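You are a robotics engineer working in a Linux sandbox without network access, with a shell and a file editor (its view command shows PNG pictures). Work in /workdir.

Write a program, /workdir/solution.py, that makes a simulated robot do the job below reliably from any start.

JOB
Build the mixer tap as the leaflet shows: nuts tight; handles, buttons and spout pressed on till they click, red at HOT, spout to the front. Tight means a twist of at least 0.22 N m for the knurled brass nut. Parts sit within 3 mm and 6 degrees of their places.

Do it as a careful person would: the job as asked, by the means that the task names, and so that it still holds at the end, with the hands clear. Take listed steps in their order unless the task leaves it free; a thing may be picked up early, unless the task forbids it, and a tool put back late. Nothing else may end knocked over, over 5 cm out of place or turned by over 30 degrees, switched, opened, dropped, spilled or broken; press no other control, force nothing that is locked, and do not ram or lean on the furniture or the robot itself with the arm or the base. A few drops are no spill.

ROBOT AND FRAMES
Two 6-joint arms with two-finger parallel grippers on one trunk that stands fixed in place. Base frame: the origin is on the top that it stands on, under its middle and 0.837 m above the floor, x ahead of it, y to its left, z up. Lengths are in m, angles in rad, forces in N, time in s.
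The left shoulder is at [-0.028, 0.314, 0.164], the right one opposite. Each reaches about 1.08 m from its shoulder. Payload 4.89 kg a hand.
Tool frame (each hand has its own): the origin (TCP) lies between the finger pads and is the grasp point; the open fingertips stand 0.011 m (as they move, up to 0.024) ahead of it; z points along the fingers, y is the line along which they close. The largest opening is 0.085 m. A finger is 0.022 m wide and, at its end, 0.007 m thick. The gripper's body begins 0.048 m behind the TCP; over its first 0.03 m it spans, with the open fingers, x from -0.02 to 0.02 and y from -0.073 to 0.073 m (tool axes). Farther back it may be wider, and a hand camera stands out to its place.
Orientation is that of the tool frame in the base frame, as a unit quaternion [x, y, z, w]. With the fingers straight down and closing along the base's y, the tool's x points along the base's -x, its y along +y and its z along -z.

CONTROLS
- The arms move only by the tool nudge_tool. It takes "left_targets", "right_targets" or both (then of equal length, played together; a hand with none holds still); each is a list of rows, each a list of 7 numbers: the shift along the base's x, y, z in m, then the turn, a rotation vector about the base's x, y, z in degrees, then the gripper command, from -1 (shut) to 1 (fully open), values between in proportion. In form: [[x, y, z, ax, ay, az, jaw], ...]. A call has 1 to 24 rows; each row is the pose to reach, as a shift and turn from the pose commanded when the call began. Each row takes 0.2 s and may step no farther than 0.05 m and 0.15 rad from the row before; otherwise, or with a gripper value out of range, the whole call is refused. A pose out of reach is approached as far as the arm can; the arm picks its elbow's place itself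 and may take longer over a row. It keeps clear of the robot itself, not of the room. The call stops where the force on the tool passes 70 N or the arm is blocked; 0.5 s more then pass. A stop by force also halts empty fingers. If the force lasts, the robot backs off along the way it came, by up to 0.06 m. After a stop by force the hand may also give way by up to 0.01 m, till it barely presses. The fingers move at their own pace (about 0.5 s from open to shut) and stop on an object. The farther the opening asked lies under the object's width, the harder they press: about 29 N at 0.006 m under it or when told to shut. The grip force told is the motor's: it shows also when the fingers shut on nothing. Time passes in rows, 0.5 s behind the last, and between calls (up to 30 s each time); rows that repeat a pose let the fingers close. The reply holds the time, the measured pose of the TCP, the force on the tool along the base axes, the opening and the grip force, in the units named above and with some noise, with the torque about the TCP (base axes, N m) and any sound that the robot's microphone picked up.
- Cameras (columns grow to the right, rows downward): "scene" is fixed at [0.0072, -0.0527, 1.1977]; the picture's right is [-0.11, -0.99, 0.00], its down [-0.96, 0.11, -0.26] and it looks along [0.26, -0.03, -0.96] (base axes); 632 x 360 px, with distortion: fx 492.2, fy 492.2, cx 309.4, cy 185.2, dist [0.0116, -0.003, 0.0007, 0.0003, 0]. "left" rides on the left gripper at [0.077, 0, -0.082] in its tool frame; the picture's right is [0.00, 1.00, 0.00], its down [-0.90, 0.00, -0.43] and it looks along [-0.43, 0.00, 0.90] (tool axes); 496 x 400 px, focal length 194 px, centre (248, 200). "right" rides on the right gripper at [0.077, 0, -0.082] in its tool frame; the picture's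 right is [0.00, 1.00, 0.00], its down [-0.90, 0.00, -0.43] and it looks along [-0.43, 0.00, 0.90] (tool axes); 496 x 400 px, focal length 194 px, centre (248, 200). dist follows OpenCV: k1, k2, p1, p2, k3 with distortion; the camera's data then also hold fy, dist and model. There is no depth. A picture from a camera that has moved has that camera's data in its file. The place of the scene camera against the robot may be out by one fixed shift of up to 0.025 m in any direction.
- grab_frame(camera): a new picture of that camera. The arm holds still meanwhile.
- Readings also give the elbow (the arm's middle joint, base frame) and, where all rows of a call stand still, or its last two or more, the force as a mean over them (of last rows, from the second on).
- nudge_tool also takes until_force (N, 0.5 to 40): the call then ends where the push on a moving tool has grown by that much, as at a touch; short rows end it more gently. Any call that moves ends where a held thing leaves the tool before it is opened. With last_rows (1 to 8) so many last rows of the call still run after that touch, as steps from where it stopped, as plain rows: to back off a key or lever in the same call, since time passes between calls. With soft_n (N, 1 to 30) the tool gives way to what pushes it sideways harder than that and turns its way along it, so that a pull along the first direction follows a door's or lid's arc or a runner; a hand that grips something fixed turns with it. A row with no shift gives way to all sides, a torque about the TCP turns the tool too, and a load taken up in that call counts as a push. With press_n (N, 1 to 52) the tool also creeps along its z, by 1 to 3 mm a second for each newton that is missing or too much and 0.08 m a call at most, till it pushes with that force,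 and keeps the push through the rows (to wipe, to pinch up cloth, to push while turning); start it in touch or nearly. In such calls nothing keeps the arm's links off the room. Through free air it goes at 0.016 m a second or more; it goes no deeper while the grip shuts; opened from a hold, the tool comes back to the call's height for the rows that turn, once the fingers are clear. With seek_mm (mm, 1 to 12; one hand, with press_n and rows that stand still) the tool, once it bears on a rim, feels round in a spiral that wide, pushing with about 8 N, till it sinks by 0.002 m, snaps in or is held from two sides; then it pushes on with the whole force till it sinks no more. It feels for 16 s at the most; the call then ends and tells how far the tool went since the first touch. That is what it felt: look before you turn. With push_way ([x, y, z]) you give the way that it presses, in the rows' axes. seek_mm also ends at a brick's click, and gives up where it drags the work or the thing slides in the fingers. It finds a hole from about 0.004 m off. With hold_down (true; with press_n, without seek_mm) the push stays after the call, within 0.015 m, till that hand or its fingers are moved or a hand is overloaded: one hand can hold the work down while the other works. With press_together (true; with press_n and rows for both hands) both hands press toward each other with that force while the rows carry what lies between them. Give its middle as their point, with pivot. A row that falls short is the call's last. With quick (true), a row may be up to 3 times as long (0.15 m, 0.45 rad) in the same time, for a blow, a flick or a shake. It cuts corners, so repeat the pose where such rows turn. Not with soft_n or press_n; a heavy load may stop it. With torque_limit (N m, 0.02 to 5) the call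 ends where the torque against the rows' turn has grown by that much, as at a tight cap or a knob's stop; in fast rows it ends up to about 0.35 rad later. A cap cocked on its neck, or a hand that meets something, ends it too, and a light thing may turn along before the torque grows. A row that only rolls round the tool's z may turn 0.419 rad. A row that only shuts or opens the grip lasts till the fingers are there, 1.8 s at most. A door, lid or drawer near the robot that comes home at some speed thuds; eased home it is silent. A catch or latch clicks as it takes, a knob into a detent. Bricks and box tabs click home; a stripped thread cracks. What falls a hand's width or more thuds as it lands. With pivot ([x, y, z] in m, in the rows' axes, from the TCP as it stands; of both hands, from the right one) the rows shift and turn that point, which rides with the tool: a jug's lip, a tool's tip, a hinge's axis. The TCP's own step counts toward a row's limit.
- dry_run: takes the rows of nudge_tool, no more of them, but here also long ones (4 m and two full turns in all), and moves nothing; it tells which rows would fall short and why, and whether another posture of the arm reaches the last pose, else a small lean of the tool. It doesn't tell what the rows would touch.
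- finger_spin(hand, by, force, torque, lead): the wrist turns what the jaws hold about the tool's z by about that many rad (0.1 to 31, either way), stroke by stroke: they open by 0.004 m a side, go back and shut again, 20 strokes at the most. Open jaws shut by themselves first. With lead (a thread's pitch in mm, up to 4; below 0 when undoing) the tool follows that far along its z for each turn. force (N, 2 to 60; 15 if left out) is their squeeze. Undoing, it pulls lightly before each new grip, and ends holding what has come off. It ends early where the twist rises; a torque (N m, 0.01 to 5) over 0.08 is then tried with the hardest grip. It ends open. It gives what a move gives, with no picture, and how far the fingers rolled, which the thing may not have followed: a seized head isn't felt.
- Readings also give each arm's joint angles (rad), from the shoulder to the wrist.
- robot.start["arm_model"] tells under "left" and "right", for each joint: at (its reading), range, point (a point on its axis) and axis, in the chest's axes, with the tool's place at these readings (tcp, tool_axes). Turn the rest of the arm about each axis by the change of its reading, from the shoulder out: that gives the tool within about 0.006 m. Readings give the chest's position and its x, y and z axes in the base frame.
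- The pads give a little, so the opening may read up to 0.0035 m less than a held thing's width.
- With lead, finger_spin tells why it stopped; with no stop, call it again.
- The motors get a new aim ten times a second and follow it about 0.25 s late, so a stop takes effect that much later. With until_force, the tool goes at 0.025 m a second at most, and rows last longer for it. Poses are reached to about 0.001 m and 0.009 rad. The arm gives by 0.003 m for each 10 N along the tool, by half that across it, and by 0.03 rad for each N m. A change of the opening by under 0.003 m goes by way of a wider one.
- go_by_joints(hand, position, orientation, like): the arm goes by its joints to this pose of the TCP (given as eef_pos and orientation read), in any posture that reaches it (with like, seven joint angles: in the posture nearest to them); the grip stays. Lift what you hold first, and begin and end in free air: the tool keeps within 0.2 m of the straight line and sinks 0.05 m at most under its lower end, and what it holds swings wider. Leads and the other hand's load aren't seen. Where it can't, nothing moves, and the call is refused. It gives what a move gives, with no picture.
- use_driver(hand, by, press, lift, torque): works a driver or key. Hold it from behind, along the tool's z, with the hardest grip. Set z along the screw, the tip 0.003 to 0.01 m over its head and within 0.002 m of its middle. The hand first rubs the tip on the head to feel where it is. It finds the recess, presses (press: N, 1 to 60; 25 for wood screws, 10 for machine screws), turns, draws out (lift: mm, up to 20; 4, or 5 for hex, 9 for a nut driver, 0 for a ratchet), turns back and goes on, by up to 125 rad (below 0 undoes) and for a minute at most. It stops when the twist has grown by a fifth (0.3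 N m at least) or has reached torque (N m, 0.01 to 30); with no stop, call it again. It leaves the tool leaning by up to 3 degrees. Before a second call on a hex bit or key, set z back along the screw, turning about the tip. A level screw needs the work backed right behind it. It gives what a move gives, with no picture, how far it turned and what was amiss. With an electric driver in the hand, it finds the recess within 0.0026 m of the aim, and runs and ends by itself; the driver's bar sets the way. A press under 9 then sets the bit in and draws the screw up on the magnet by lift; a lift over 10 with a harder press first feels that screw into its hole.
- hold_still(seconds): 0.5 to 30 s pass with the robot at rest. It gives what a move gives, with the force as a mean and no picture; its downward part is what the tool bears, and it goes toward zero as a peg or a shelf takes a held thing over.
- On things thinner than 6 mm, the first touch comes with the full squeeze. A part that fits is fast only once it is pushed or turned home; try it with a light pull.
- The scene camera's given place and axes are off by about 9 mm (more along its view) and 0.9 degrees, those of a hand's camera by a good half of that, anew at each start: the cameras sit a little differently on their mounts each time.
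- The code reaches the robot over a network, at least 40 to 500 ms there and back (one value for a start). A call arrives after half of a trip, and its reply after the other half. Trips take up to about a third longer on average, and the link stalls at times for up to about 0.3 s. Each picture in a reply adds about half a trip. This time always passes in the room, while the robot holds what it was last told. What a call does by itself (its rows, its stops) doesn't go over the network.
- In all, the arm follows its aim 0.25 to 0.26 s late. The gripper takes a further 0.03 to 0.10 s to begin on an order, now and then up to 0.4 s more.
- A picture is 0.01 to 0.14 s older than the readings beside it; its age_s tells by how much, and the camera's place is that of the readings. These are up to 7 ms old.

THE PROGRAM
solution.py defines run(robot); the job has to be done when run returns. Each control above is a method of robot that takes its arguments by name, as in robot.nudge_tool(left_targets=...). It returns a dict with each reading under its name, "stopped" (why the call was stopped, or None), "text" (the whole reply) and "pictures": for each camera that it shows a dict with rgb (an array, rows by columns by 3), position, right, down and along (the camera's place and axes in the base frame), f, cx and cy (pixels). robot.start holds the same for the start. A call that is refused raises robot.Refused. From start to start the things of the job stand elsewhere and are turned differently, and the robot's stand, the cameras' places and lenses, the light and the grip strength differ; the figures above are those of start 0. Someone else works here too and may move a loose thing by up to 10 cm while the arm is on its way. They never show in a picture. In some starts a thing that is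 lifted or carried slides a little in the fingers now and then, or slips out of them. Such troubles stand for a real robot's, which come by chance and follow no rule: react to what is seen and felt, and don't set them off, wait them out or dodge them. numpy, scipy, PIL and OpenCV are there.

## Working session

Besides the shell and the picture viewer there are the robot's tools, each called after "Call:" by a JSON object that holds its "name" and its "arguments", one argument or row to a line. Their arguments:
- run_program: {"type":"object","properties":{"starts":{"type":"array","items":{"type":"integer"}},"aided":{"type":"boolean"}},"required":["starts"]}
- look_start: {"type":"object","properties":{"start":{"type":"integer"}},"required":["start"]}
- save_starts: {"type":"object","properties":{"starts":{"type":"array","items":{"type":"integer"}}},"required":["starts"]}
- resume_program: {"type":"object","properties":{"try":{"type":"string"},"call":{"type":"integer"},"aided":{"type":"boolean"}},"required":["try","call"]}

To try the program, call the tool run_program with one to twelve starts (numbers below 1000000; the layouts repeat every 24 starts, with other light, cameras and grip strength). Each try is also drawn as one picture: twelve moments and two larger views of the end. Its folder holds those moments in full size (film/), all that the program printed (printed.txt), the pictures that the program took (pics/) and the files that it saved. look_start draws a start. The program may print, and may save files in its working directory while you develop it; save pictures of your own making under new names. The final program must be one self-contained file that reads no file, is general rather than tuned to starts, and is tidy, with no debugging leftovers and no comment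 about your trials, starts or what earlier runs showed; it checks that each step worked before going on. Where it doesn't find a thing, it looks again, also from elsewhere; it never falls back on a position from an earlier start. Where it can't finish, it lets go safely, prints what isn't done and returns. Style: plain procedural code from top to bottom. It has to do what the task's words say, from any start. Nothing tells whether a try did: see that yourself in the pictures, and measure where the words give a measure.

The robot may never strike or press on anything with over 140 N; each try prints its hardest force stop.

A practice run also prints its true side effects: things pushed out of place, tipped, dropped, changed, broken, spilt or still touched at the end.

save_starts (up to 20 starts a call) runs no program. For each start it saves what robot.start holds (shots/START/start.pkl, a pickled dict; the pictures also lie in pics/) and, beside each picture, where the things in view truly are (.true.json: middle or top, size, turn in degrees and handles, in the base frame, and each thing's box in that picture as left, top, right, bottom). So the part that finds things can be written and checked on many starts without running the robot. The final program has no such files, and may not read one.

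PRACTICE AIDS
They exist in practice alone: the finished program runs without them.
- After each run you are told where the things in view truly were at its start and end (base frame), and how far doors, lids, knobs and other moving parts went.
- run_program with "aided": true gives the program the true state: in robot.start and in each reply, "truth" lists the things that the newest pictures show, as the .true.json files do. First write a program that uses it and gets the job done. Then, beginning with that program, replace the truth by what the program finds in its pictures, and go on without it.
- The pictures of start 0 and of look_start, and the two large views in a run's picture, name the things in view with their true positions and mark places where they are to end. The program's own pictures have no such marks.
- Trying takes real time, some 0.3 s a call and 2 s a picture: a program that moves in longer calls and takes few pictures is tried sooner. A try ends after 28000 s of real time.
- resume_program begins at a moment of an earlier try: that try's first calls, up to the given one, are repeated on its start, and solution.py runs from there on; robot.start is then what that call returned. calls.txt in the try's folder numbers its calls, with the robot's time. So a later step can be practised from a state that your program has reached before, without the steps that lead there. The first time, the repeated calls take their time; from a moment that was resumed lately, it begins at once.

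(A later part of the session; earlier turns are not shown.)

```bash
cd /workdir && ls src && wc -l src/*.py && cat src/a_head.py src/b_robot.py src/c_kit.py src/d_room.py
```

```text
a_head.py
b_robot.py
c_kit.py
d_room.py
e_move.py
f_cam.py
g_fit.py
h_find.py
i_look.py
j_grip.py
k_steps.py
z_run.py
   87 src/a_head.py
  141 src/b_robot.py
   90 src/c_kit.py
   75 src/d_room.py
  220 src/e_move.py
  125 src/f_cam.py
  100 src/g_fit.py
  272 src/h_find.py
  117 src/i_look.py
  233 src/j_grip.py
  384 src/k_steps.py
   67 src/z_run.py
 1911 total
"""Builds the two-handle mixer tap in the order of its leaflet."""
import itertools
import re
from types import SimpleNamespace

import cv2
import numpy as np
from scipy.ndimage import maximum_filter
from scipy.optimize import least_squares
from scipy.spatial.distance import cdist
from scipy.spatial.transform import Rotation

MM = 0.001
DEG = np.pi / 180
EX, EY, UP = np.eye(3)
HANDS = ("left", "right")
now = SimpleNamespace()  # what the program knows of the robot and of the things round it


class Trouble(Exception):
    """A step did not work; it may be tried again."""


def length(v):
    return np.linalg.norm(v, axis=-1)


def unit(v):
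    return v / (length(v)[..., None] + 1e-12)


def dot(a, b):
    return (a * b).sum(-1)


def wrap(angle, period=2 * np.pi):
    return (angle + period / 2) % period - period / 2


def turn(vector):
    return Rotation.from_rotvec(vector).as_matrix()


def turn_between(start, end):
    return Rotation.from_matrix(end @ start.T).as_rotvec()


def heading(angle):
    return np.stack([np.cos(angle), np.sin(angle), 0.0 * angle], -1)


def bearing(v):
    return np.arctan2(v[..., 1], v[..., 0])


def level(v):
    return v * [1, 1, 0]


def frame_about(axis):
    """Axes with this z and a level y."""
    hinge = np.cross(UP, axis)
    hinge = unit(hinge) if length(hinge) > 1e-6 else EY
    return np.column_stack([np.cross(hinge, axis), hinge, axis])


def tilt_of(axes):
    return np.arccos(np.clip(axes[2, 2], -1, 1))


def pointing(yaw, lean=0.0):
    """Tool axes: fingers down, leaning toward the yaw; the camera is on the far side from it."""
    ahead, lean = heading(np.asarray(yaw, float)), np.asarray(lean, float)[..., None]
    x, z = -ahead * np.cos(lean) - UP * np.sin(lean), ahead * np.sin(lean) - UP * np.cos(lean)
    return np.stack([x, np.cross(z, x), z], -1)


def ring(radius, height, count=48):
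    return radius * heading(np.arange(count) * 2 * np.pi / count) + height * UP


def spread(corners, step):
    """Points on the line through the corners, at most a step apart."""
    corners = np.asarray(corners, float)
    legs = [np.linspace(a, b, int(np.ceil(length(b - a) / step)), endpoint=False) for a, b in zip(corners, corners[1:])]
    return np.vstack(legs + [corners[-1:]])


# ---------------------------------------------------------------- the robot's build

SIDE = {"left": -1, "right": 1}
UPPER_ARM, FOREARM, WRIST_OUT, WRIST_ACROSS, HAND_LENGTH = 0.425, 0.392, 0.1, 0.134, 0.242
JOINT_LOW, JOINT_HIGH = np.array([[-2.94, -1.6, 0.35, -1.1, 0.35, -3.0], [2.94, 1.9, 2.73, 4.7, 2.8, 3.0]])
FULL_OPENING = 0.085
PAD_HALF_WIDTH = 0.011


def other(hand):
    return HANDS[hand == "left"]


def arm_base(hand):
    return np.array([0.06, -0.42 * SIDE[hand], 0.164])


def arm_chain(hand, joints):
    """The places of an arm's joints, from its foot to the TCP, and the tool's axes."""
    side, (swing, shoulder, elbow, wrist, bend, roll) = SIDE[hand], np.moveaxis(joints, -1, 0)[..., None]
    ahead = heading(side * swing[..., 0])
    across = side * np.cross(UP, ahead)
    slope = shoulder + elbow - wrist
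    out, below = np.cos(slope) * ahead - np.sin(slope) * UP, -np.sin(slope) * ahead - np.cos(slope) * UP
    z = np.sin(bend) * below + np.cos(bend) * across
    x = -np.cos(roll) * out - side * np.sin(roll) * np.cross(z, out)
    links = [arm_base(hand) + 0 * ahead, 0.138 * across, UPPER_ARM * (np.sin(shoulder) * ahead + np.cos(shoulder) * UP),
             -0.131 * across, FOREARM * (np.sin(shoulder + elbow) * ahead + np.cos(shoulder + elbow) * UP),
             0.127 * across, WRIST_OUT * out, HAND_LENGTH * z]
    return np.cumsum(np.stack(links, -2), -2), np.stack([x, np.cross(z, x), z], -1)


def tool_pose(hand, joints):
    chain, tool = arm_chain(hand, joints)
    return chain[..., -1, :], tool


def joints_for(hand, tcp, tool):
    """Joint angles, elbow up, for these tool poses; not a number where the arm can't take the pose."""
    side, z = SIDE[hand], tool[..., 2]
    wrist = tcp - HAND_LENGTH * z - arm_base(hand)
    with np.errstate(invalid="ignore"):
        swing = wrap(bearing(wrist) - side * np.arcsin(WRIST_ACROSS / length(level(wrist))))
        ahead = heading(swing)
        across = side * np.cross(UP, ahead)
        below = unit(z - dot(z, across)[..., None] * across)
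        out = side * np.cross(below, across)
        reach = wrist - WRIST_OUT * out
        far, high = dot(reach, ahead), reach[..., 2]
        elbow = np.arccos((far ** 2 + high ** 2 - UPPER_ARM ** 2 - FOREARM ** 2) / (2 * UPPER_ARM * FOREARM))
    shoulder = np.arctan2(far, high) - np.arctan2(FOREARM * np.sin(elbow), UPPER_ARM + FOREARM * np.cos(elbow))
    slope = np.arctan2(-out[..., 2], dot(out, ahead))
    roll = np.arctan2(-side * dot(tool[..., 0], np.cross(z, out)), -dot(tool[..., 0], out))
    joints = np.stack([side * swing, shoulder, elbow, wrap(shoulder + elbow - slope - 1.8) + 1.8,
                       np.arctan2(dot(z, below), dot(z, across)), roll + 0 * swing], -1)
    return np.where(((joints > JOINT_LOW) & (joints < JOINT_HIGH)).all(-1, keepdims=True), joints, np.nan)


def tip_reach(width):
    """How far the fingertips stand ahead of the TCP at this opening."""
    return 0.024 - 0.0565 + np.sqrt(0.0565 ** 2 - (width / 2 - 0.0065) ** 2)


def hand_boxes(width):
    """Low and high corners, in the tool frame, of boxes round the hand's +y half: six of the gripper, three behind."""
    half, tip = width / 2 / MM, tip_reach(width) / MM
    boxes = np.array([(-11, 11, half, half + 7, tip - 38, tip), (-10, 10, half + 7, half + 13, tip - 42, tip - 6),
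                      (-14, 14, half, half + 22, tip - 52, tip - 39), (-18, 18, half * 0.8, half + 33, tip - 66, tip - 46),
                      (-19, 19, half * 0.4, min(half + 45, 73), -95, tip - 66), (-20, 20, 0, 30, -100, -49),
                      (-58, -32, 0, 18, -122, -79), (60, 102, 0, 17, -117, -80), (36, 70, 0, 8, -122, -99)]) * MM
    return boxes[:, 0::2], boxes[:, 1::2]


def hand_corners(width):
    low, high = hand_boxes(width)
    corners = np.concatenate([low + (high - low) * pick for pick in itertools.product((0, 0.5, 1), (0, 1), (0, 1))])
    return np.concatenate([corners, corners * [1, -1, 1]])


# Balls along the arm: the link of the chain, how far along it, the radius.
ARM_BALLS = np.array([(link, along, radius) for link, first, last, count, radius in
                      [(0, 0, 1.15, 4, 0.064), (1, 0.12, 1, 9, 0.058), (2, -0.15, 1, 3, 0.06), (3, 0.12, 1, 9, 0.046),
                       (4, -0.1, 1.1, 4, 0.046), (5, -0.2, 1.1, 4, 0.046), (6, -0.05, 0.52, 6, 0.042)]
                      for along in np.linspace(first, last, count)])
INNER_ARM, WRIST = ARM_BALLS[:, 0] < 2, ARM_BALLS[:, 0] > 3


def arm_balls(chain):
    link = ARM_BALLS[:, 0].astype(int)
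    return chain[..., link, :] + ARM_BALLS[:, 1:2] * (chain[..., link + 1, :] - chain[..., link, :])


def with_radius(points, radius):
    return np.concatenate([points, np.broadcast_to(radius, points.shape[:-1])[..., None]], -1)


def trunk_balls():
    """The arms' feet and the camera's pole between them, as rows of x, y, z and radius."""
    feet = [(*arm_base(hand)[:2], z, r) for hand in HANDS for z, r in ((0, 0.088), (0.035, 0.086), (0.07, 0.08), (0.115, 0.078))]
    pole = [(0.02, 0, z, 0.072) for z in (0.01, 0.05, 0.09)] + [(-0.025, 0, z, 0.02) for z in np.arange(0.15, 0.7, 0.025)]
    return np.array(feet + pole)


def gap_to_boxes(points, low, high):
    """Distances from points (..., 3) to boxes; below zero inside."""
    beyond = np.maximum(low - points[..., None, :], points[..., None, :] - high)
    return length(np.maximum(beyond, 0)) + np.minimum(beyond.max(-1), 0)


def hand_gap(tcp, tool, width, balls):
    """For each tool pose, the least distance from the hand's boxes to the balls (x, y, z, radius)."""
    local = np.einsum("nmi,nij->nmj", balls[..., :3] - tcp[:, None], tool)
    local[..., 1] = abs(local[..., 1])
    pose, ball = np.nonzero(length(local - [0.02, 0, -0.055]) - balls[..., 3] < 0.135)
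    low, high = hand_boxes(width)
    gaps = np.full(len(tcp), 0.03)
    radii = np.broadcast_to(balls[..., 3], local.shape[:2])[pose, ball]
    np.minimum.at(gaps, pose, gap_to_boxes(local[pose, ball], low, high).min(-1, initial=1) - radii)
    return gaps


def ball_gap(centres, radii, balls):
    """For each set of centres (n, m, 3), the least distance from its balls to the other balls."""
    if not len(balls):
        return np.ones(len(centres))
    gaps = (cdist(centres.reshape(-1, 3), balls[:, :3]) - balls[:, 3]).min(1)
    return (gaps.reshape(centres.shape[:2]) - radii).min(1)


def robot_gap(hand, joints, width, other_joints):
    """For each posture, the room to spare between the arm and itself, the trunk and the other arm."""
    chain, tool = arm_chain(hand, joints)
    balls, radii = arm_balls(chain), ARM_BALLS[:, 2]
    other_chain, other_tool = arm_chain(other(hand), other_joints)
    other_hand = other_chain[-1] + hand_corners(FULL_OPENING)[::2] @ other_tool.T
    fixed = np.vstack([trunk_balls(), with_radius(arm_balls(other_chain), radii + 0.016), with_radius(other_hand, 0.03)])
    folded = length(balls[:, WRIST, None] - balls[:, None, INNER_ARM]) - radii[WRIST, None] - radii[INNER_ARM] - 0.02
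    outer = ARM_BALLS[:, 0] > 1
    return np.min([ball_gap(balls[:, outer], radii[outer], fixed), folded.min((1, 2)), hand_gap(chain[:, -1], tool, width, fixed) - 0.01,
                   hand_gap(chain[:, -1], tool, width, with_radius(balls, radii + 0.022)[:, ~WRIST])], 0)


# ---------------------------------------------------------------- the kit

def shape(pieces=(), loops=(), rods=(), slab=None, studs=(), bore=((-1, 0),)):
    """A shape from measures in mm, its foot at the origin.

    pieces: convex round bodies as (radius, height) from below; loops: further edges that show; rods: (end, end, radius);
    slab: half length, half width and height of a flat base; studs: (x, y, radius, top) of what stands on it;
    bore: its hollow as (radius, height) from below.
    """
    balls = [with_radius(ring(r, z, int(r + 3)), 0.0) for piece in pieces for r, z in spread(piece, 8)]
    balls += [with_radius(spread([a, b], r), r) for a, b, r in rods]
    balls += [with_radius(ring(r, z, int(r + 3)) + [x, y, 0], 0.0) for x, y, r, top in studs for z in np.arange(top, 12, -8)]
    if slab:
        rim = np.array([(1, 1, 1), (-1, 1, 1), (-1, -1, 1), (1, -1, 1), (1, 1, 1)]) * slab
        loops, balls = [spread(rim, 10)[:-1], *loops], balls + [with_radius(spread(rim, 6), 0.0)]
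    balls = np.vstack(balls) * MM
    low, high = (balls[:, :3] - balls[:, 3:]).min(0), (balls[:, :3] + balls[:, 3:]).max(0)
    return SimpleNamespace(pieces=[np.array(piece) * MM for piece in pieces], loops=[loop * MM for loop in loops],
                           rods=[(np.array(a) * MM, np.array(b) * MM, r * MM) for a, b, r in rods], slab=slab and np.array(slab) * MM,
                           bore=np.array(bore) * MM, balls=balls, middle=(low + high) / 2, height=high[2],
                           size=(length(balls[:, :3] - (low + high) / 2) + balls[:, 3]).max())


FOOT = [[(9, 0), (9, 8)], [(12.5, 8), (12.5, 10.5)]]
SWAN_NECK = [(0, 0, 30)] + [(52 - 52 * np.cos(a), 0, 63 + 52 * np.sin(a)) for a in np.linspace(0, np.pi, 9)] + [(104, 0, 44)]
CROSS = [EX, EY, -EX, -EY]
BUTTON = shape([[(8.8, 0), (8.8, 8.5), (7.8, 10)]], [ring(3.9, 0)])
PEDESTALS = np.array([(-97.5, 119 - 60 * k, 19) for k in range(5)])
SHAPES = {
    "seal": shape([[(8.6, 0), (9, 0.6), (9, 5.4), (8.6, 6)]], [ring(3.8, 6), ring(3.8, 0)]),
    "riser": shape(FOOT + [[(7.5, 10.5), (7.5, 102)]], [ring(7.5, 102)]),
    "cartridge": shape(FOOT + [[(8.9, 10.5), (8.9, 26), (8.3, 26.6)], [(3.9, 26.6), (3.9, 52), (3.2, 52.6)]]),
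    "nut": shape([[(18, 0), (18, 14.3), (17.3, 15)]], [ring(17.7, 14.7), ring(10, 15), ring(10, 12), ring(13.7, 0), ring(17.7, 0)],
                 bore=[(13.7, 11.9), (9.8, 12)]),
    "cover": shape([[(22, 0), (22, 17), (21, 23), (18, 28), (13, 32.5), (8, 34)]], [ring(4.7, 34), ring(21.5, 0)],
                   bore=[(20.5, 17), (16.5, 28), (4.7, 33)]),
    "handle": shape([[(9, 0), (9, 22), (8, 23)], [(3.5, 23), (3.5, 29)]],
                    rods=[(way * a + 17 * UP, way * 22.5 + 17 * UP, r) for way in CROSS for a, r in ((10, 3.7), (22.45, 5.8))]),
    "red button": BUTTON,
    "blue button": BUTTON,
    "spring": shape([[(12, 0), (12, 60)]], [ring(9, 60), ring(9, 0)]),
    "collar": shape([[(14, 0), (14, 10)]], [ring(14, 10), ring(14, 0), ring(8.5, 10), ring(8.5, 0)], bore=[(8.5, 0)]),
    "spout": shape([[(12, 0), (12, 24)]], rods=[(a, b, 8) for a, b in zip(SWAN_NECK, SWAN_NECK[1:])]),
    "socket": shape([[(25, 14), (25, 16.5), (22, 20)], [(22, 20), (22, 43.6)], [(13, 45.5), (13, 56)]],
                    [ring(22, 43.6), ring(13, 56), ring(10.3, 56)]),
    "plate": shape(slab=(120, 55, 12), loops=[ring(8.5, 12) + [x, -38, 0] for x in (-90, 90)],
                   rods=[((18 * k, 0, 28), (58 * k, 0, 28), 12) for k in (-1, 1)]),
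    "tray": shape(slab=(128.5, 149, 10), studs=[(x, y, r, top + pin) for x, y, top in PEDESTALS for r, pin in ((6, 0), (3, 6))]
                  + [(97.5, y, 13, 16) for y in (123, 73, 24)] + [(32.5, y, 15, 13) for y in (114, 38)] + [(32.5, y, 3.5, 26) for y in (-36, -115)]
                  + [(-32.5, y, 10, 13) for y in (118, 56, -7, -64)] + [(-32.5, -123, 8, 28), (97.5, -28, 7, 30), (97.5, -132, 8, 44)]),
}
SOCKET_SPACING, RED_DOT, BLUE_DOT = 0.076, np.array([-0.09, -0.038, 0]), np.array([0.09, -0.038, 0])


def thing(kind, origin, axes=np.eye(3)):
    return SimpleNamespace(kind=kind, shape=SHAPES[kind], origin=np.asarray(origin, float), axes=axes)


def shifted(part, shift, spin=np.eye(3), pivot=np.zeros(3)):
    return thing(part.kind, pivot + shift + spin @ (part.origin - pivot), spin @ part.axes)


def upended(part):
    return shifted(part, np.zeros(3), turn(part.axes[:, 0] * np.pi), middle_of(part))


def without(parts, part):
    return [each for each in parts if each is not part]


def middle_of(part):
    return part.origin + part.axes @ part.shape.middle


def balls_of(parts):
    return np.vstack([np.zeros((0, 4))] + [with_radius(p.origin + p.shape.balls[:, :3] @ p.axes.T, p.shape.balls[:, 3]) for p in parts])


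def inside(form, points, skin):
    """Which points, in a shape's own frame, lie deeper than the skin in it."""
    radii, found = np.hypot(points[..., 0], points[..., 1]), np.zeros(points.shape[:-1], bool)
    for piece in form.pieces:
        found |= radii < np.interp(points[..., 2], piece[:, 1], piece[:, 0], left=0, right=0) - skin
    found &= radii > np.interp(points[..., 2], form.bore[:, 1], form.bore[:, 0]) + skin
    for a, b, radius in form.rods:
        along = np.clip((points - a) @ (b - a) / dot(b - a, b - a), 0, 1)
        found |= length(points - a - along[..., None] * (b - a)) < radius - skin
    return found


# ---------------------------------------------------------------- room to move

# Space that the arms keep out of, as low and high corners: wall, wall cupboards, the sink's side and its tap, the counter's end.
KEEP_OUT = np.array([[(0.68, -2, -1), (2, 2, 2)], [(0.36, -2, 0.64), (2, 2, 2)], [(0, 0.6, -1), (2, 2, 2)],
                     [(0.48, 0.2, -1), (2, 0.5, 0.4)], [(-0.15, -2, -1), (2, -0.77, 0.26)], [(-0.15, -2, -1), (0.06, -0.6, 0.14)]])
LEAFLET_LEAN, LEAFLET_LENGTH, LEAFLET_WIDTH = 36 * DEG, 0.328, 0.42
TRAVEL_FLOOR, CARRY_FLOOR, TRAVEL_GAP = 0.062, 0.008, 0.018


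def things():
    return [now.tray] * bool(now.tray) + now.tap + now.loose


def travel_floor():
    """The height that a hand travels over: above the small parts, but low with a load; and above any part whose place is not known."""
    return max([CARRY_FLOOR if now.load else TRAVEL_FLOOR] + [SHAPES[kind].height + 0.025 for kind in RESTS if missing(kind)])


def leaflet_block(foot, width):
    return foot, turn(EY * LEAFLET_LEAN), np.array([-0.004, -width / 2, 0]), np.array([0.2, width / 2, LEAFLET_LENGTH])


def room_gap(points):
    """Distances from points to the room's fittings and the leaflet."""
    foot, axes, low, high = now.leaflet
    return np.minimum(gap_to_boxes(points, KEEP_OUT[:, 0], KEEP_OUT[:, 1]).min(-1),
                      gap_to_boxes((points - foot) @ axes, low[None], high[None])[..., 0])


def ground_gap(points, parts):
    """Distances from points to the counter and the slabs on it. Height is well known, so it counts threefold."""
    stretch = np.array([1, 1, 3])
    gaps = [3 * points[..., 2]]
    for part in parts:
        if part.shape.slab is not None:
            high = part.shape.slab[None] * stretch
            gaps.append(gap_to_boxes((points - part.origin) @ part.axes * stretch, -high, high)[..., 0])
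    return np.min(gaps, 0)


def carried(tcp, tool, points):
    return tcp[:, None] + np.einsum("nij,mj->nmi", tool, points)


def balls_near(parts, places, reach):
    balls = balls_of(parts)
    return balls[((balls[:, :3] > places.min(0) - reach) & (balls[:, :3] < places.max(0) + reach)).all(1)]


def scene_gap(hand, joints, width, parts):
    """For each posture, how near the hand and the arm come to these things and the room."""
    chain, tool = arm_chain(hand, joints)
    tcp, outer = chain[:, -1], ARM_BALLS[:, 0] > 0
    corners, arm, radii = carried(tcp, tool, hand_corners(width)), arm_balls(chain)[:, outer], ARM_BALLS[outer, 2]
    return np.min([hand_gap(tcp, tool, width, balls_near(parts, tcp, 0.17)), ground_gap(corners, parts).min(1),
                   room_gap(corners[:, ::2]).min(1), (np.minimum(room_gap(arm), arm[..., 2] - 0.015) - radii).min(1),
                   ball_gap(arm[:, -14:], radii[-14:] + 0.005, balls_of(parts)[::9])], 0)


def travel_gap(hand, joints):
    """As scene_gap for the hand with its load, kept over the travel floor; -1 where it meets the robot."""
    width = max(now.jaw[hand], width_of(hand))
    tcp, tool = tool_pose(hand, joints)
    gaps, lowest = scene_gap(hand, joints, width, things()), carried(tcp, tool, hand_corners(width))[..., 2].min(1)
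    if now.load:
        balls = balls_of([now.load])
        balls = balls[::1 + len(balls) // 45]
        load = carried(tcp, tool, balls[:, :3])
        gaps = np.min([gaps, ball_gap(load, balls[:, 3], balls_near(things(), tcp, 0.17)), (room_gap(load) - balls[:, 3]).min(1),
                       ball_gap(load, balls[:, 3], trunk_balls())], 0)
        lowest = np.minimum(lowest, load[..., 2].min(1))
    free = robot_gap(hand, joints, width, joints_of(other(hand))) > -0.004
    return np.where(free, np.minimum(gaps, lowest - travel_floor()), -1)
```

```bash
cd /workdir && cat src/e_move.py src/j_grip.py
```

```text
# ---------------------------------------------------------------- moving

PARKED = {"left": joints_for("left", np.array([0.27, 0.33, 0.28]), pointing(-90 * DEG)),
          "right": np.array([-2.9, 0.1, 1.5, 1.6, np.pi / 2, 0])}
GIVE = 0.0003  # how far the arm yields to a newton along the tool
DOWN = [0, 0, -1]


def call(name, **arguments):
    try:
        reply = getattr(now.robot, name)(**arguments)
    except now.robot.Refused as refusal:
        raise Trouble(f"the robot refused a move: {refusal}")
    if "left_eef_pos" in reply:
        now.reading = reply
    for sound in re.findall("snap|click|pop", str(reply.get("heard"))):
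        now.clicked = sound != "pop"
    return reply


def pose_of(hand):
    return np.array(now.reading[hand + "_eef_pos"]), Rotation.from_quat(now.reading[hand + "_orientation"]).as_matrix()


def joints_of(hand):
    return np.delete(now.reading[hand + "_joint angles"], 2)


def width_of(hand):
    return float(np.clip(now.reading[hand + "_grip_width"], 0, FULL_OPENING))


def held_part(hand):
    tcp, tool = pose_of(hand)
    return shifted(now.load, tcp, tool)


def rows_for(hand, path):
    start, axes = now.aim[hand]
    jaw = now.jaw[hand] / FULL_OPENING * 2 - 1
    return {hand + "_targets": [np.concatenate([tcp - start, turn_between(axes, tool) / DEG, [jaw]]).tolist() for tcp, tool in path]}


def force_on(hand):
    return np.array(now.reading[hand + "_wrist_force"])


def toward(start, end, share):
    return start[0] + (end[0] - start[0]) * share, turn(turn_between(start[1], end[1]) * share) @ start[1]


def aim_after(hand, path, arrived, options):
    """The pose that the robot now aims at. It isn't told, so in free air the reckoning is drawn toward the readings."""
    (tcp, tool), force = pose_of(hand), force_on(hand)
    if "press_n" in options:
        return level(path[-1][0]) + (tcp - GIVE * force) * UP, path[-1][1]
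    if arrived:
        share = 0.35 if length(tcp - path[-1][0]) < 0.0018 else 0.7
        return toward(path[-1], (tcp, tool), share * (length(force) < 2.5 and "torque_limit" not in options))
    if "until_force" in options:
        way = path[-1][0] - now.aim[hand][0]
        return toward(now.aim[hand], path[-1], dot(tcp - now.aim[hand][0], way) / (dot(way, way) + 1e-12))
    return tcp, tool


def play(hand, path, **options):
    """Takes the tool through these poses. Tells whether it came to the last one."""
    while path:
        near = list(itertools.takewhile(lambda pose: length(turn_between(now.aim[hand][1], pose[1])) < 2.15, path[:24]))
        reply = call("nudge_tool", **rows_for(hand, near), **options)
        tcp, tool = pose_of(hand)
        arrived = not reply["stopped"] and length(tcp - near[-1][0]) < 0.006 and length(turn_between(tool, near[-1][1])) < 0.06
        now.aim[hand] = aim_after(hand, near, arrived, options)
        if now.load and (width_of(hand) < 0.004 or "left the tool" in str(reply["stopped"])):
            now.load, now.lost_at = None, level(tcp)
            raise Trouble("a part slipped out of the fingers")
        if not arrived:
            return False
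        path = path[len(near):]
    return True


def straight(hand, tcp, tool=None, step=0.04, **options):
    start = now.aim[hand]
    end = tcp, start[1] if tool is None else tool
    count = max(1, int(np.ceil(max(length(tcp - start[0]) / step, length(turn_between(start[1], end[1])) / 0.12))))
    return play(hand, [toward(start, end, k / count) for k in range(1, count + 1)], **options)


def stay(hand, rows=1, **options):
    return play(hand, [now.aim[hand]] * rows, **options)


def press(hand, push):
    stay(hand, 6, press_n=float(push), push_way=DOWN)


def ease_off(hand):
    """Shifts the aim till the hand bears on nothing."""
    straight(hand, now.aim[hand][0] + GIVE * force_on(hand) * [0.5, 0.5, 1])


def set_jaw(hand, width):
    now.jaw[hand] = min(width, FULL_OPENING)
    stay(hand, 2)


def between(hand, stops, step, turn_step):
    """Postures from stop to stop, evenly by the joints, with the tool going no more than a step each time."""
    postures = [stops[0]]
    for start, end in zip(stops, stops[1:]):
        tcp, tool = tool_pose(hand, np.linspace(start, end, 9))
        turns = Rotation.from_matrix(tool[1:] @ tool[:-1].transpose(0, 2, 1)).magnitude()
        count = int(np.ceil(8 * max(length(np.diff(tcp, axis=0)).max() / step, turns.max() / turn_step) - 0.02))
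        postures += list(np.linspace(start, end, count + 1)[1:])
    return np.array(postures)


def lowest_clear(hand, tcp, tool):
    """The lowest place, at or over this one, from which the hand can travel; else the one with the most room."""
    places = tcp + np.arange(0, 0.24, 0.008)[:, None] * UP
    postures = joints_for(hand, places, np.broadcast_to(tool, (len(places), 3, 3)))
    postures = postures[np.cumsum(np.isnan(postures[:, 0])) == 0]
    return places[np.minimum(travel_gap(hand, postures), TRAVEL_GAP).argmax()] if len(postures) else tcp


def at_height(hand, joints, height):
    tcp, tool = tool_pose(hand, joints)
    moved = joints_for(hand, level(tcp) + max(height, tcp[2]) * UP, tool)
    return joints if np.isnan(moved[0]) else moved


def low_ways(hand, start, goal, needed):
    """Ways from the start to the goal that rise only where something asks for it, the lowest first."""
    tcps, tools = tool_pose(hand, between(hand, [start, goal], 0.024, 0.11))
    bow, ways = np.sin(np.linspace(0, np.pi, len(tcps)))[:, None] * unit(np.cross(UP, tcps[-1] - tcps[0])), []
    for bulge in (0, 0.05, -0.05):
        places, low = level(tcps) + bulge * bow + tcps[[0, -1], 2].min() * UP, np.ones(len(tcps), bool)
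        while low.any() and places[:, 2].max() < 0.4:
            postures = joints_for(hand, places[low], tools[low])
            low[low] = np.isnan(postures[:, 0]) | (travel_gap(hand, np.nan_to_num(postures)) < needed + 0.002)
            places[low, 2] += 0.01
        places[:, 2] = (places[:, 2] - np.maximum(cdist(level(places), level(places)) - 0.03, 0)).max(1)
        postures = joints_for(hand, places, tools)
        if not low.any() and (abs(np.diff(postures, axis=0)) < 0.6).all():
            ways.append((places[:, 2].mean() + 0.1 * abs(bulge), [start, *postures, goal]))
    return [stops for _, stops in sorted(ways, key=lambda way: way[0])]


def high_ways(hand, start, goal):
    """Ways from the start to the goal, each at one height: straight ones from low to high, then roundabout ones."""
    least, chance = min(tool_pose(hand, joints)[0][2] for joints in (start, goal)), np.random.default_rng(0)
    tries = [(least + 0.025 * k, 0) for k in range(11)]
    tries += [(chance.uniform(least, 0.34), chance.normal(0, [0.2, 0.15, 0.2, 0.2, 0.1, 0.6])) for _ in range(110)]
    for height, aside in tries:
        ends = [at_height(hand, joints, height) for joints in (start, goal)]
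        middle = at_height(hand, np.clip((ends[0] + ends[1]) / 2 + aside, JOINT_LOW + 0.01, JOINT_HIGH - 0.01), height)
        yield [start, ends[0], middle, ends[1], goal]


def route(hand, start, goal):
    """Postures to pass on a clear way from the start to the goal. A load is carried low, so that it would not fall far."""
    needed = min(TRAVEL_GAP, *travel_gap(hand, np.array([start, goal]))) - 0.003
    for stops in itertools.chain(low_ways(hand, start, goal, needed) if now.load else [], high_ways(hand, start, goal)):
        if all(travel_gap(hand, between(hand, stops, step, step * 9)).min() >= needed for step in (0.05, 0.013)):
            return stops
    raise Trouble(f"there is no clear way for the {hand} arm")


def lift_clear(hand):
    tcp, tool = now.aim[hand]
    top = lowest_clear(hand, tcp, tool)
    if top[2] > tcp[2]:
        straight(hand, top, step=0.025)


def travel(hand, goal):
    lift_clear(hand)
    start = joints_for(hand, *now.aim[hand])
    stops = route(hand, joints_of(hand) if np.isnan(start[0]) else start, goal)
    if not play(hand, list(zip(*tool_pose(hand, between(hand, stops, 0.036 if now.load else 0.044, 0.12)[1:])))):
        raise Trouble(f"the {hand} arm was held up on its way")


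def go(hand, tcp, tool):
    """Takes the hand to this pose, or as near over it as it can travel."""
    if now.busy != hand:
        park(other(hand))
        now.busy = hand
    top = lowest_clear(hand, tcp, tool)
    goal = joints_for(hand, top, tool)
    if np.isnan(goal[0]):
        raise Trouble(f"the {hand} arm does not reach that far")
    travel(hand, goal)


def home_in(hand, tcp, tool):
    """Aims at a pose close by again and again, till the hand rests in it as nearly as the arm's play allows."""
    for _ in range(4):
        play(hand, [(tcp, tool)] * 2)
        if length((pose_of(hand)[0] - tcp) * [1, 1, 0.4]) < 0.0005:
            return


def come_down(hand, tcp, tool):
    """Lowers the hand to this pose, feeling for things in the way."""
    for above in (0.009, 0):
        if not straight(hand, tcp + above * UP, tool, step=0.004, until_force=5):
            raise Trouble("something is in the way of the hand")
    home_in(hand, tcp, tool)


def park(hand):
    goal = PARKED[hand].copy()
    if hand == "right":
        goal[5] = np.clip(joints_of(hand)[5], -2.5, 2.5)
    if abs(joints_of(hand) - goal).max() > 0.1:
        travel(hand, goal)


# ---------------------------------------------------------------- choosing a grip

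# For each kind (mm): its width in the fingers, how near to its foot they may come, and the top of the band that they can hold.
GRIPS = {kind: np.array(measures) * MM for kind, measures in {
    "seal": (18, 1.5, 3.5), "cartridge": (17.8, 12.5, 26), "riser": (15, 55, 100), "nut": (35.4, 3, 15), "cover": (44, 5, 19),
    "handle": (37, 9, 22), "hub": (18, 0, 9), "red button": (17.6, 2.5, 9), "blue button": (17.6, 2.5, 9), "spring": (24, 30, 60),
    "collar": (28, 2.5, 10), "spout": (16, 52, 85)}.items()}
ENOUGH_ROOM, LEAST_ROOM, RELEASE, MOST_LEAN = 0.005, 0.002, 0.009, 62 * DEG
# The tilts (degrees) at which a part may be let go, with their drawbacks: it stands, drops onto its foot, or lies ready to be stood up.
LAYINGS = {"cartridge": [(0, 0)], "riser": [(0, 0)], "spring": [(0, 0)], "spout": [], "handle": [(0, 0), (16, 0.001), (62, 0.01), (78, 0.011)]}
SQUAT_LAYINGS = [(0, 0), (15, 0.0005), (32, 0.0015), (78, 0.01), (93, 0.011)]


def hold_for(part):
    """What the fingers take hold of: the part, or the hub of a handle that lies upside down."""
    return "hub" if part.kind == "handle" and tilt_of(part.axes) > 100 * DEG else part.kind


def grip_poses(hold, lean, ahead, rise, step=15):
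    """Tool poses in a part's frame, from each side that it allows; the fingertips' middle is ahead of its axis by so much."""
    width, low, _ = GRIPS[hold]
    between_arms = range(45, 360, 90)
    sides = np.array({"handle": between_arms, "hub": between_arms, "spout": (0, 180, 90, 270)}.get(hold, range(0, 360, step))) * DEG
    tools = pointing(sides, lean)
    tips = heading(sides) * ahead * np.sign(lean) + UP * (low + rise + PAD_HALF_WIDTH * abs(np.sin(lean)))
    return tips - tools[..., 2] * tip_reach(width), tools


def grips_for(part, deep=False):
    """The ways to hold a part as (drawback, lean, ahead, rise), best first; if deep, also those that reach past its foot.

    The drawback counts against the room round the hand.
    """
    width, low, top = GRIPS[hold_for(part)]
    axis, tilt, grips = np.arange(low, top, 0.2 * MM)[:, None] * UP, tilt_of(part.axes), []
    leans = np.array([0, 7, 15, 25, 35, 45, 60, 75, 90, 105, 120, 135, 180]) * DEG
    for lean, ahead, rise in itertools.product([*leans, *-leans[1:-1]], np.array([0, 3.5, 7] + [-3.5] * deep) * MM,
                                               np.array([0, 3, 12] + [-3, -6, -9] * deep) * MM):
        tcps, tools = grip_poses(hold_for(part), lean, ahead, rise)
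        on_pad = (axis - tcps[0]) @ tools[0]
        held = ((abs(on_pad[:, 0]) < PAD_HALF_WIDTH) & (on_pad[:, 2] < tip_reach(width))).sum() * 0.2 * MM / min(top - low, 0.012)
        slant = abs(abs(lean) - tilt)
        if held > 0.4 and (lean or not ahead) and slant < MOST_LEAN:
            awkward = 0.003 * slant ** (2 if tilt > 1 else 1) + 0.006 * abs(lean) * (hold_for(part) == "handle") + 0.0003 * (lean < 0)
            grips.append((awkward + 0.003 * (1 - min(held, 1)) + 0.05 * (abs(ahead) + abs(rise)), lean, ahead, rise))
    return sorted(grips)


def room_for(hand, joints, width, parts):
    """For each posture, the room round the hand and the arm; -1 where it meets the robot."""
    return np.where(robot_gap(hand, joints, width, PARKED[other(hand)]) > 0, scene_gap(hand, joints, width, parts), -1)


def obstacles(parts, handled):
    """These things; those being handled are known best, so the hand may come nearer to them."""
    shrunk = [thing(part.kind, part.origin, part.axes) for part in handled]
    for part in shrunk:
        part.shape = SimpleNamespace(**{**vars(part.shape), "balls": part.shape.balls - [0, 0, 0, 0.003]})
    return [part for part in parts if not any(part is each for each in handled)] + shrunk


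def approaches(hand, part, poses, width, parts, height=0.08):
    """These grips on a part, each with the arm's posture and the least room on the way straight down from this much higher."""
    axes = frame_about(part.axes[:, 2]) if is_round(part) else part.axes
    tcps, tools, rises = part.origin + poses[0] @ axes.T, axes @ poses[1], np.array([0, 0.01, 0.025, *np.linspace(0.045, height, 3)])
    joints = joints_for(hand, tcps[:, None] + rises[:, None] * UP, np.repeat(tools[:, None], len(rises), 1))
    fair = (abs(np.diff(joints, axis=1)) < 0.6).all((1, 2)) & (tools[:, 2, 2] < -0.45)
    rooms = np.where(fair & (abs(tools[:, 2, 1]) < (0.18 if is_round(part) else 0.55)), 2 * ENOUGH_ROOM, -1.0)
    for k in range(len(rises)):
        clear = rooms > LEAST_ROOM
        if clear.any():
            rooms[clear] = np.minimum(rooms[clear], room_for(hand, joints[clear, k], width, parts))
    return SimpleNamespace(tcps=tcps, tools=tools, rolls=np.nan_to_num(joints[:, 0, 5]), joints=np.nan_to_num(joints[:, 0]),
                           rooms=np.where(rooms > LEAST_ROOM, rooms, -1))


def stack_under(place):
    return [part for part in now.tap[1:] if length(level(part.origin - place)) < 0.02]


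def top_over(place):
    """The height of what stands at a place."""
    return max([place[2]] + [part.origin[2] + part.shape.height for part in stack_under(place)])


def holds(part, deep=False):
    """Each way to hold a part with each hand and opening, as (drawback, hand, opening, grip)."""
    width = GRIPS[hold_for(part)][0]
    return [(drawback + 0.0005 * (hand != now.busy) + 0.0015 * (spare < 0.01), hand, width + spare, tuple(grip))
            for drawback, *grip in grips_for(part, deep) for hand in (now.busy, other(now.busy)) for spare in (0.014, 0.008)]


def ways_to_take(part, hand, opening, grip):
    """The approaches to a part in this grip; the room counts for less where one like it has failed."""
    ways = approaches(hand, part, grip_poses(hold_for(part), *grip), opening, obstacles(things(), [part]))
    for tcp, tool in now.failed:
        alike = (length(ways.tcps - tcp) < 0.012) & (dot(ways.tools, tool).sum(1) > 2.8)
        ways.rooms[alike] = np.minimum(ways.rooms[alike], ENOUGH_ROOM) - 0.004
    return ways


def ways_to_seat(hand, poses, seat, parts):
    drop = max(0.08, top_over(seat.origin) + 0.03 - seat.origin[2])
    return approaches(hand, shifted(seat, 0.002 * UP), poses, GRIPS[seat.kind][0] + RELEASE, obstacles(parts, stack_under(seat.origin)), drop)


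def plan_fitting(part, seat):
    """The hand, opening and tool poses with the most room for taking a part up and putting it on its seat; None if there are none."""
    best, least = None, -0.1
    for drawback, hand, opening, grip in holds(part):
        if ENOUGH_ROOM - drawback <= least or abs(grip[0]) > MOST_LEAN:
            continue
        takes = ways_to_take(part, hand, opening, grip)
        if takes.rooms.max() - drawback <= least:
            continue
        puts = ways_to_seat(hand, grip_poses(part.kind, *grip), seat, without(things(), part))
        rooms = np.minimum(takes.rooms[:, None], puts.rooms)
        if part.kind == "spout":
            rooms = np.where(np.eye(4), rooms - [0, 0.0005, 0.003, 0.003], -1)
        rolls = abs(takes.rolls[:, None] - puts.rolls) + abs(takes.rolls[:, None] - joints_of(hand)[5])
        merits = 5 * np.minimum(rooms, ENOUGH_ROOM) + takes.rooms[:, None] + puts.rooms - 0.0005 * rolls
        i, j = np.unravel_index(merits.argmax(), merits.shape)
        if min(rooms[i, j], ENOUGH_ROOM) - drawback > least:
            least = min(rooms[i, j], ENOUGH_ROOM) - drawback
            best = SimpleNamespace(part=part, hand=hand, opening=opening, grip=grip, merit=least, tcp=takes.tcps[i], tool=takes.tools[i],
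                                   last_tool=puts.tools[j], to_seat=True)
    return best


def free_spots(part):
    """Clear, flat places between the tray and the tap or on the tray, the roomier and nearer first."""
    corners = now.tray.origin + (now.tray.shape.slab * [[1, 1, 0], [-1, 1, 0], [-1, -1, 0], [1, -1, 0]]) @ now.tray.axes.T
    hull = cv2.convexHull(np.float32([*corners, now.tap[0].origin])[:, :2].copy())
    spots = np.array([cell for cell in CELLS[::4, ::4].reshape(-1, 3) if cv2.pointPolygonTest(hull, tuple(cell[:2]), True) > 0.02])
    balls = balls_of(without(things(), part))
    gaps = cdist(spots[:, :2], balls[:, :2]) - balls[:, 3]
    merits = np.minimum(gaps.min(1), 0.045) + 0.3 * np.minimum(gaps[:, balls[:, 2] > 0.02].min(1), 0.1) - 0.03 * length(spots - part.origin)
    merits[(gaps.min(1) < 0.024) | on_slab(now.tap[0], spots) | (room_gap(spots + 0.1 * UP) < 0.08)] = -1
    chosen = []
    for k in np.argsort(-merits):
        if merits[k] > -1 and len(chosen) < 4 and all(length(level(spots[k] - spot)) > 0.05 for spot in chosen):
            chosen.append(spots[k] + ground_height(spots[k]) * UP)
    return chosen


def ways_to_lay(hand, load, width, lean, spot, parts):
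    """The approaches, one for each heading, that put a load's middle on a spot with the tool at this lean; and how far it then drops."""
    tools, balls = pointing(np.arange(24) * 15 * DEG, lean), balls_of([load])
    bottom, tips = (balls[:, :3] @ tools[0, 2] - balls[:, 3]).min(), (hand_corners(width) @ tools[0, 2]).min()
    height = -min(bottom, tips - 0.002)
    ways = approaches(hand, thing(load.kind, spot), (height * UP - level(tools @ middle_of(load)), tools), width + 0.014, parts)
    cramped = ball_gap(carried(ways.tcps, tools, balls[:, :3]), balls[:, 3], balls_near(parts, spot[None], 0.12)) < 0.008
    ways.rooms[cramped], ways.drop = -1, height + bottom
    return ways


def room_to_stand_up(lying, spot, parts):
    """For parts that lie on a spot with their tops toward these headings, whether a hand can come at them from that side."""
    tools = pointing(lying, -50 * DEG)
    poses = 0.012 * UP - tools[..., 2] * 0.024, tools
    return np.any([approaches(hand, thing("seal", spot), poses, 0.05, parts).rooms > 0 for hand in HANDS], 0)


def plan_relay(part):
    """A move that stands an awkward part on a free spot, or else lays it there so that it can be stood up next; None if there is none."""
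    tilt, spots, parts, width = tilt_of(part.axes), free_spots(part), without(things(), part), GRIPS[hold_for(part)][0]
    layings = [(end * DEG, cost) for end, cost in LAYINGS.get(part.kind, SQUAT_LAYINGS) if end == 0 or end * DEG < tilt - 0.25 * (end > 45)]
    layings += [(tilt, 0.02)] * bool(tilt > 0.7)
    options = [(drawback + cost + 0.003 * (abs(grip[0]) - end) ** 2, np.copysign(1, grip[0]) * (abs(grip[0]) - end), end, hand, opening, grip)
               for drawback, hand, opening, grip in holds(part, bool(part.shape.height < 0.04)) for end, cost in layings]
    best, least, known = None, -0.1, {}
    for drawback, lean, end, hand, opening, grip in sorted(options):
        if ENOUGH_ROOM - drawback <= least or abs(lean) > MOST_LEAN:
            continue
        if (hand, opening, grip) not in known:
            known[hand, opening, grip] = ways_to_take(part, hand, opening, grip)
        takes = known[hand, opening, grip]
        i = (takes.rooms - 0.0002 * abs(takes.rolls - joints_of(hand)[5])).argmax()
        load = shifted(part, -takes.tools[i].T @ takes.tcps[i], takes.tools[i].T)
        for spot in spots:
            if min(takes.rooms[i], ENOUGH_ROOM) - drawback > least:
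                puts = ways_to_lay(hand, load, width, lean, spot, parts)
                if 0.7 < end < 2 and puts.rooms.max() > 0:
                    puts.rooms[~room_to_stand_up(bearing(puts.tools @ load.axes[:, 2]), spot, parts)] = -1
                j = (puts.rooms - 0.0005 * abs(puts.rolls - takes.rolls[i])).argmax()
                merit = min(takes.rooms[i], puts.rooms[j], ENOUGH_ROOM) - drawback - 0.2 * puts.drop
                if merit > least:
                    least, best = merit + 0.0005, SimpleNamespace(part=part, hand=hand, opening=opening, grip=grip, to_seat=False,
                                                                  tcp=takes.tcps[i], tool=takes.tools[i], last_tcp=puts.tcps[j], last_tool=puts.tools[j])
    return best


def plan_dragging(part):
    """For a part that the fingers can't get round: a hand's pose with the shut fingertips on it, and a shift that frees it."""
    balls, parts, shifts = balls_of([part]), without(things(), part), ring(0.04, 0, 16)
    tops = balls[:, :3] + balls[:, 3:] * UP
    tops = tops[tops[:, 2] > tops[:, 2].max() - 0.005]
    top = tops.mean(0) if is_round(part) else tops[length(level(tops - middle_of(part))).argmin()]
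    around = balls_of(parts)
    around = around[around[:, 2] > balls[:, 2].min() + 0.002]
    gaps = np.array([ball_gap(balls[:, :3] + share * shifts[:, None], balls[:, 3], around) for share in (0.15, 0.5, 1)]).T
    merits = np.minimum(gaps, [0.003, 0.005, 0.04]) @ [5, 3, 1] - 0.2 * length(top + shifts - (now.tray.origin + now.tap[0].origin) / 2)
    for shift, lean, hand in itertools.product(shifts[np.argsort(-merits)[:8]], np.array([0, 15, -15]) * DEG, (now.busy, other(now.busy))):
        tools = pointing(np.arange(24) * 15 * DEG, lean)
        poses = PAD_HALF_WIDTH * abs(np.sin(lean)) * UP - tools[..., 2] * tip_reach(0), tools
        ways = [approaches(hand, thing("seal", top + share * shift), poses, 0, parts) for share in (0, 0.5, 1)]
        rooms = np.min([way.rooms for way in ways], 0)
        best = (rooms - 0.0005 * abs(ways[0].rolls - joints_of(hand)[5])).argmax()
        if rooms[best] > 0:
            return SimpleNamespace(part=part, hand=hand, tcp=ways[0].tcps[best], tool=tools[best], shift=shift)
    return None


def plan_turning(nut):
    """The hand and the tool poses round a nut's foot, clockwise, of the longest stroke that there is room for."""
    best, most, parts = None, 0, obstacles(things(), stack_under(nut.origin)[:1] + [nut])
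    for lean, hand in itertools.product(np.array([0, 27, 35, -27, -35]) * DEG, (now.busy, other(now.busy))):
        ease = 1 - 0.3 * abs(lean) - 0.1 * (hand != now.busy)
        if 11 * ease > most:
            tcps, tools = grip_poses("nut", lean, 0.004, 0, step=10)
            ways = approaches(hand, nut, (tcps[::-1], tools[::-1]), GRIPS["nut"][0] + RELEASE, parts, top_over(nut.origin) - 0.03)
            roomy = ways.rooms > 0.0035
            onward = roomy & np.roll(roomy, -1) & (abs(np.roll(ways.joints, -1, 0) - ways.joints) < 0.45).all(1)
            counts = np.array([np.append(np.roll(onward, -first), False).argmin() for first in range(36)])
            first, count = counts.argmax(), counts.max()
            if count >= 4 and min(count, 11) * ease > most:
                stroke = (first + max(count - 12, 0) // 2 + np.arange(min(count, 12) + 1)) % 36
                most, best = min(count, 11) * ease, (hand, ways.tcps[stroke] - nut.origin, ways.tools[stroke])
    if not best:
        raise Trouble("there is no room to turn the nut")
    return best
```

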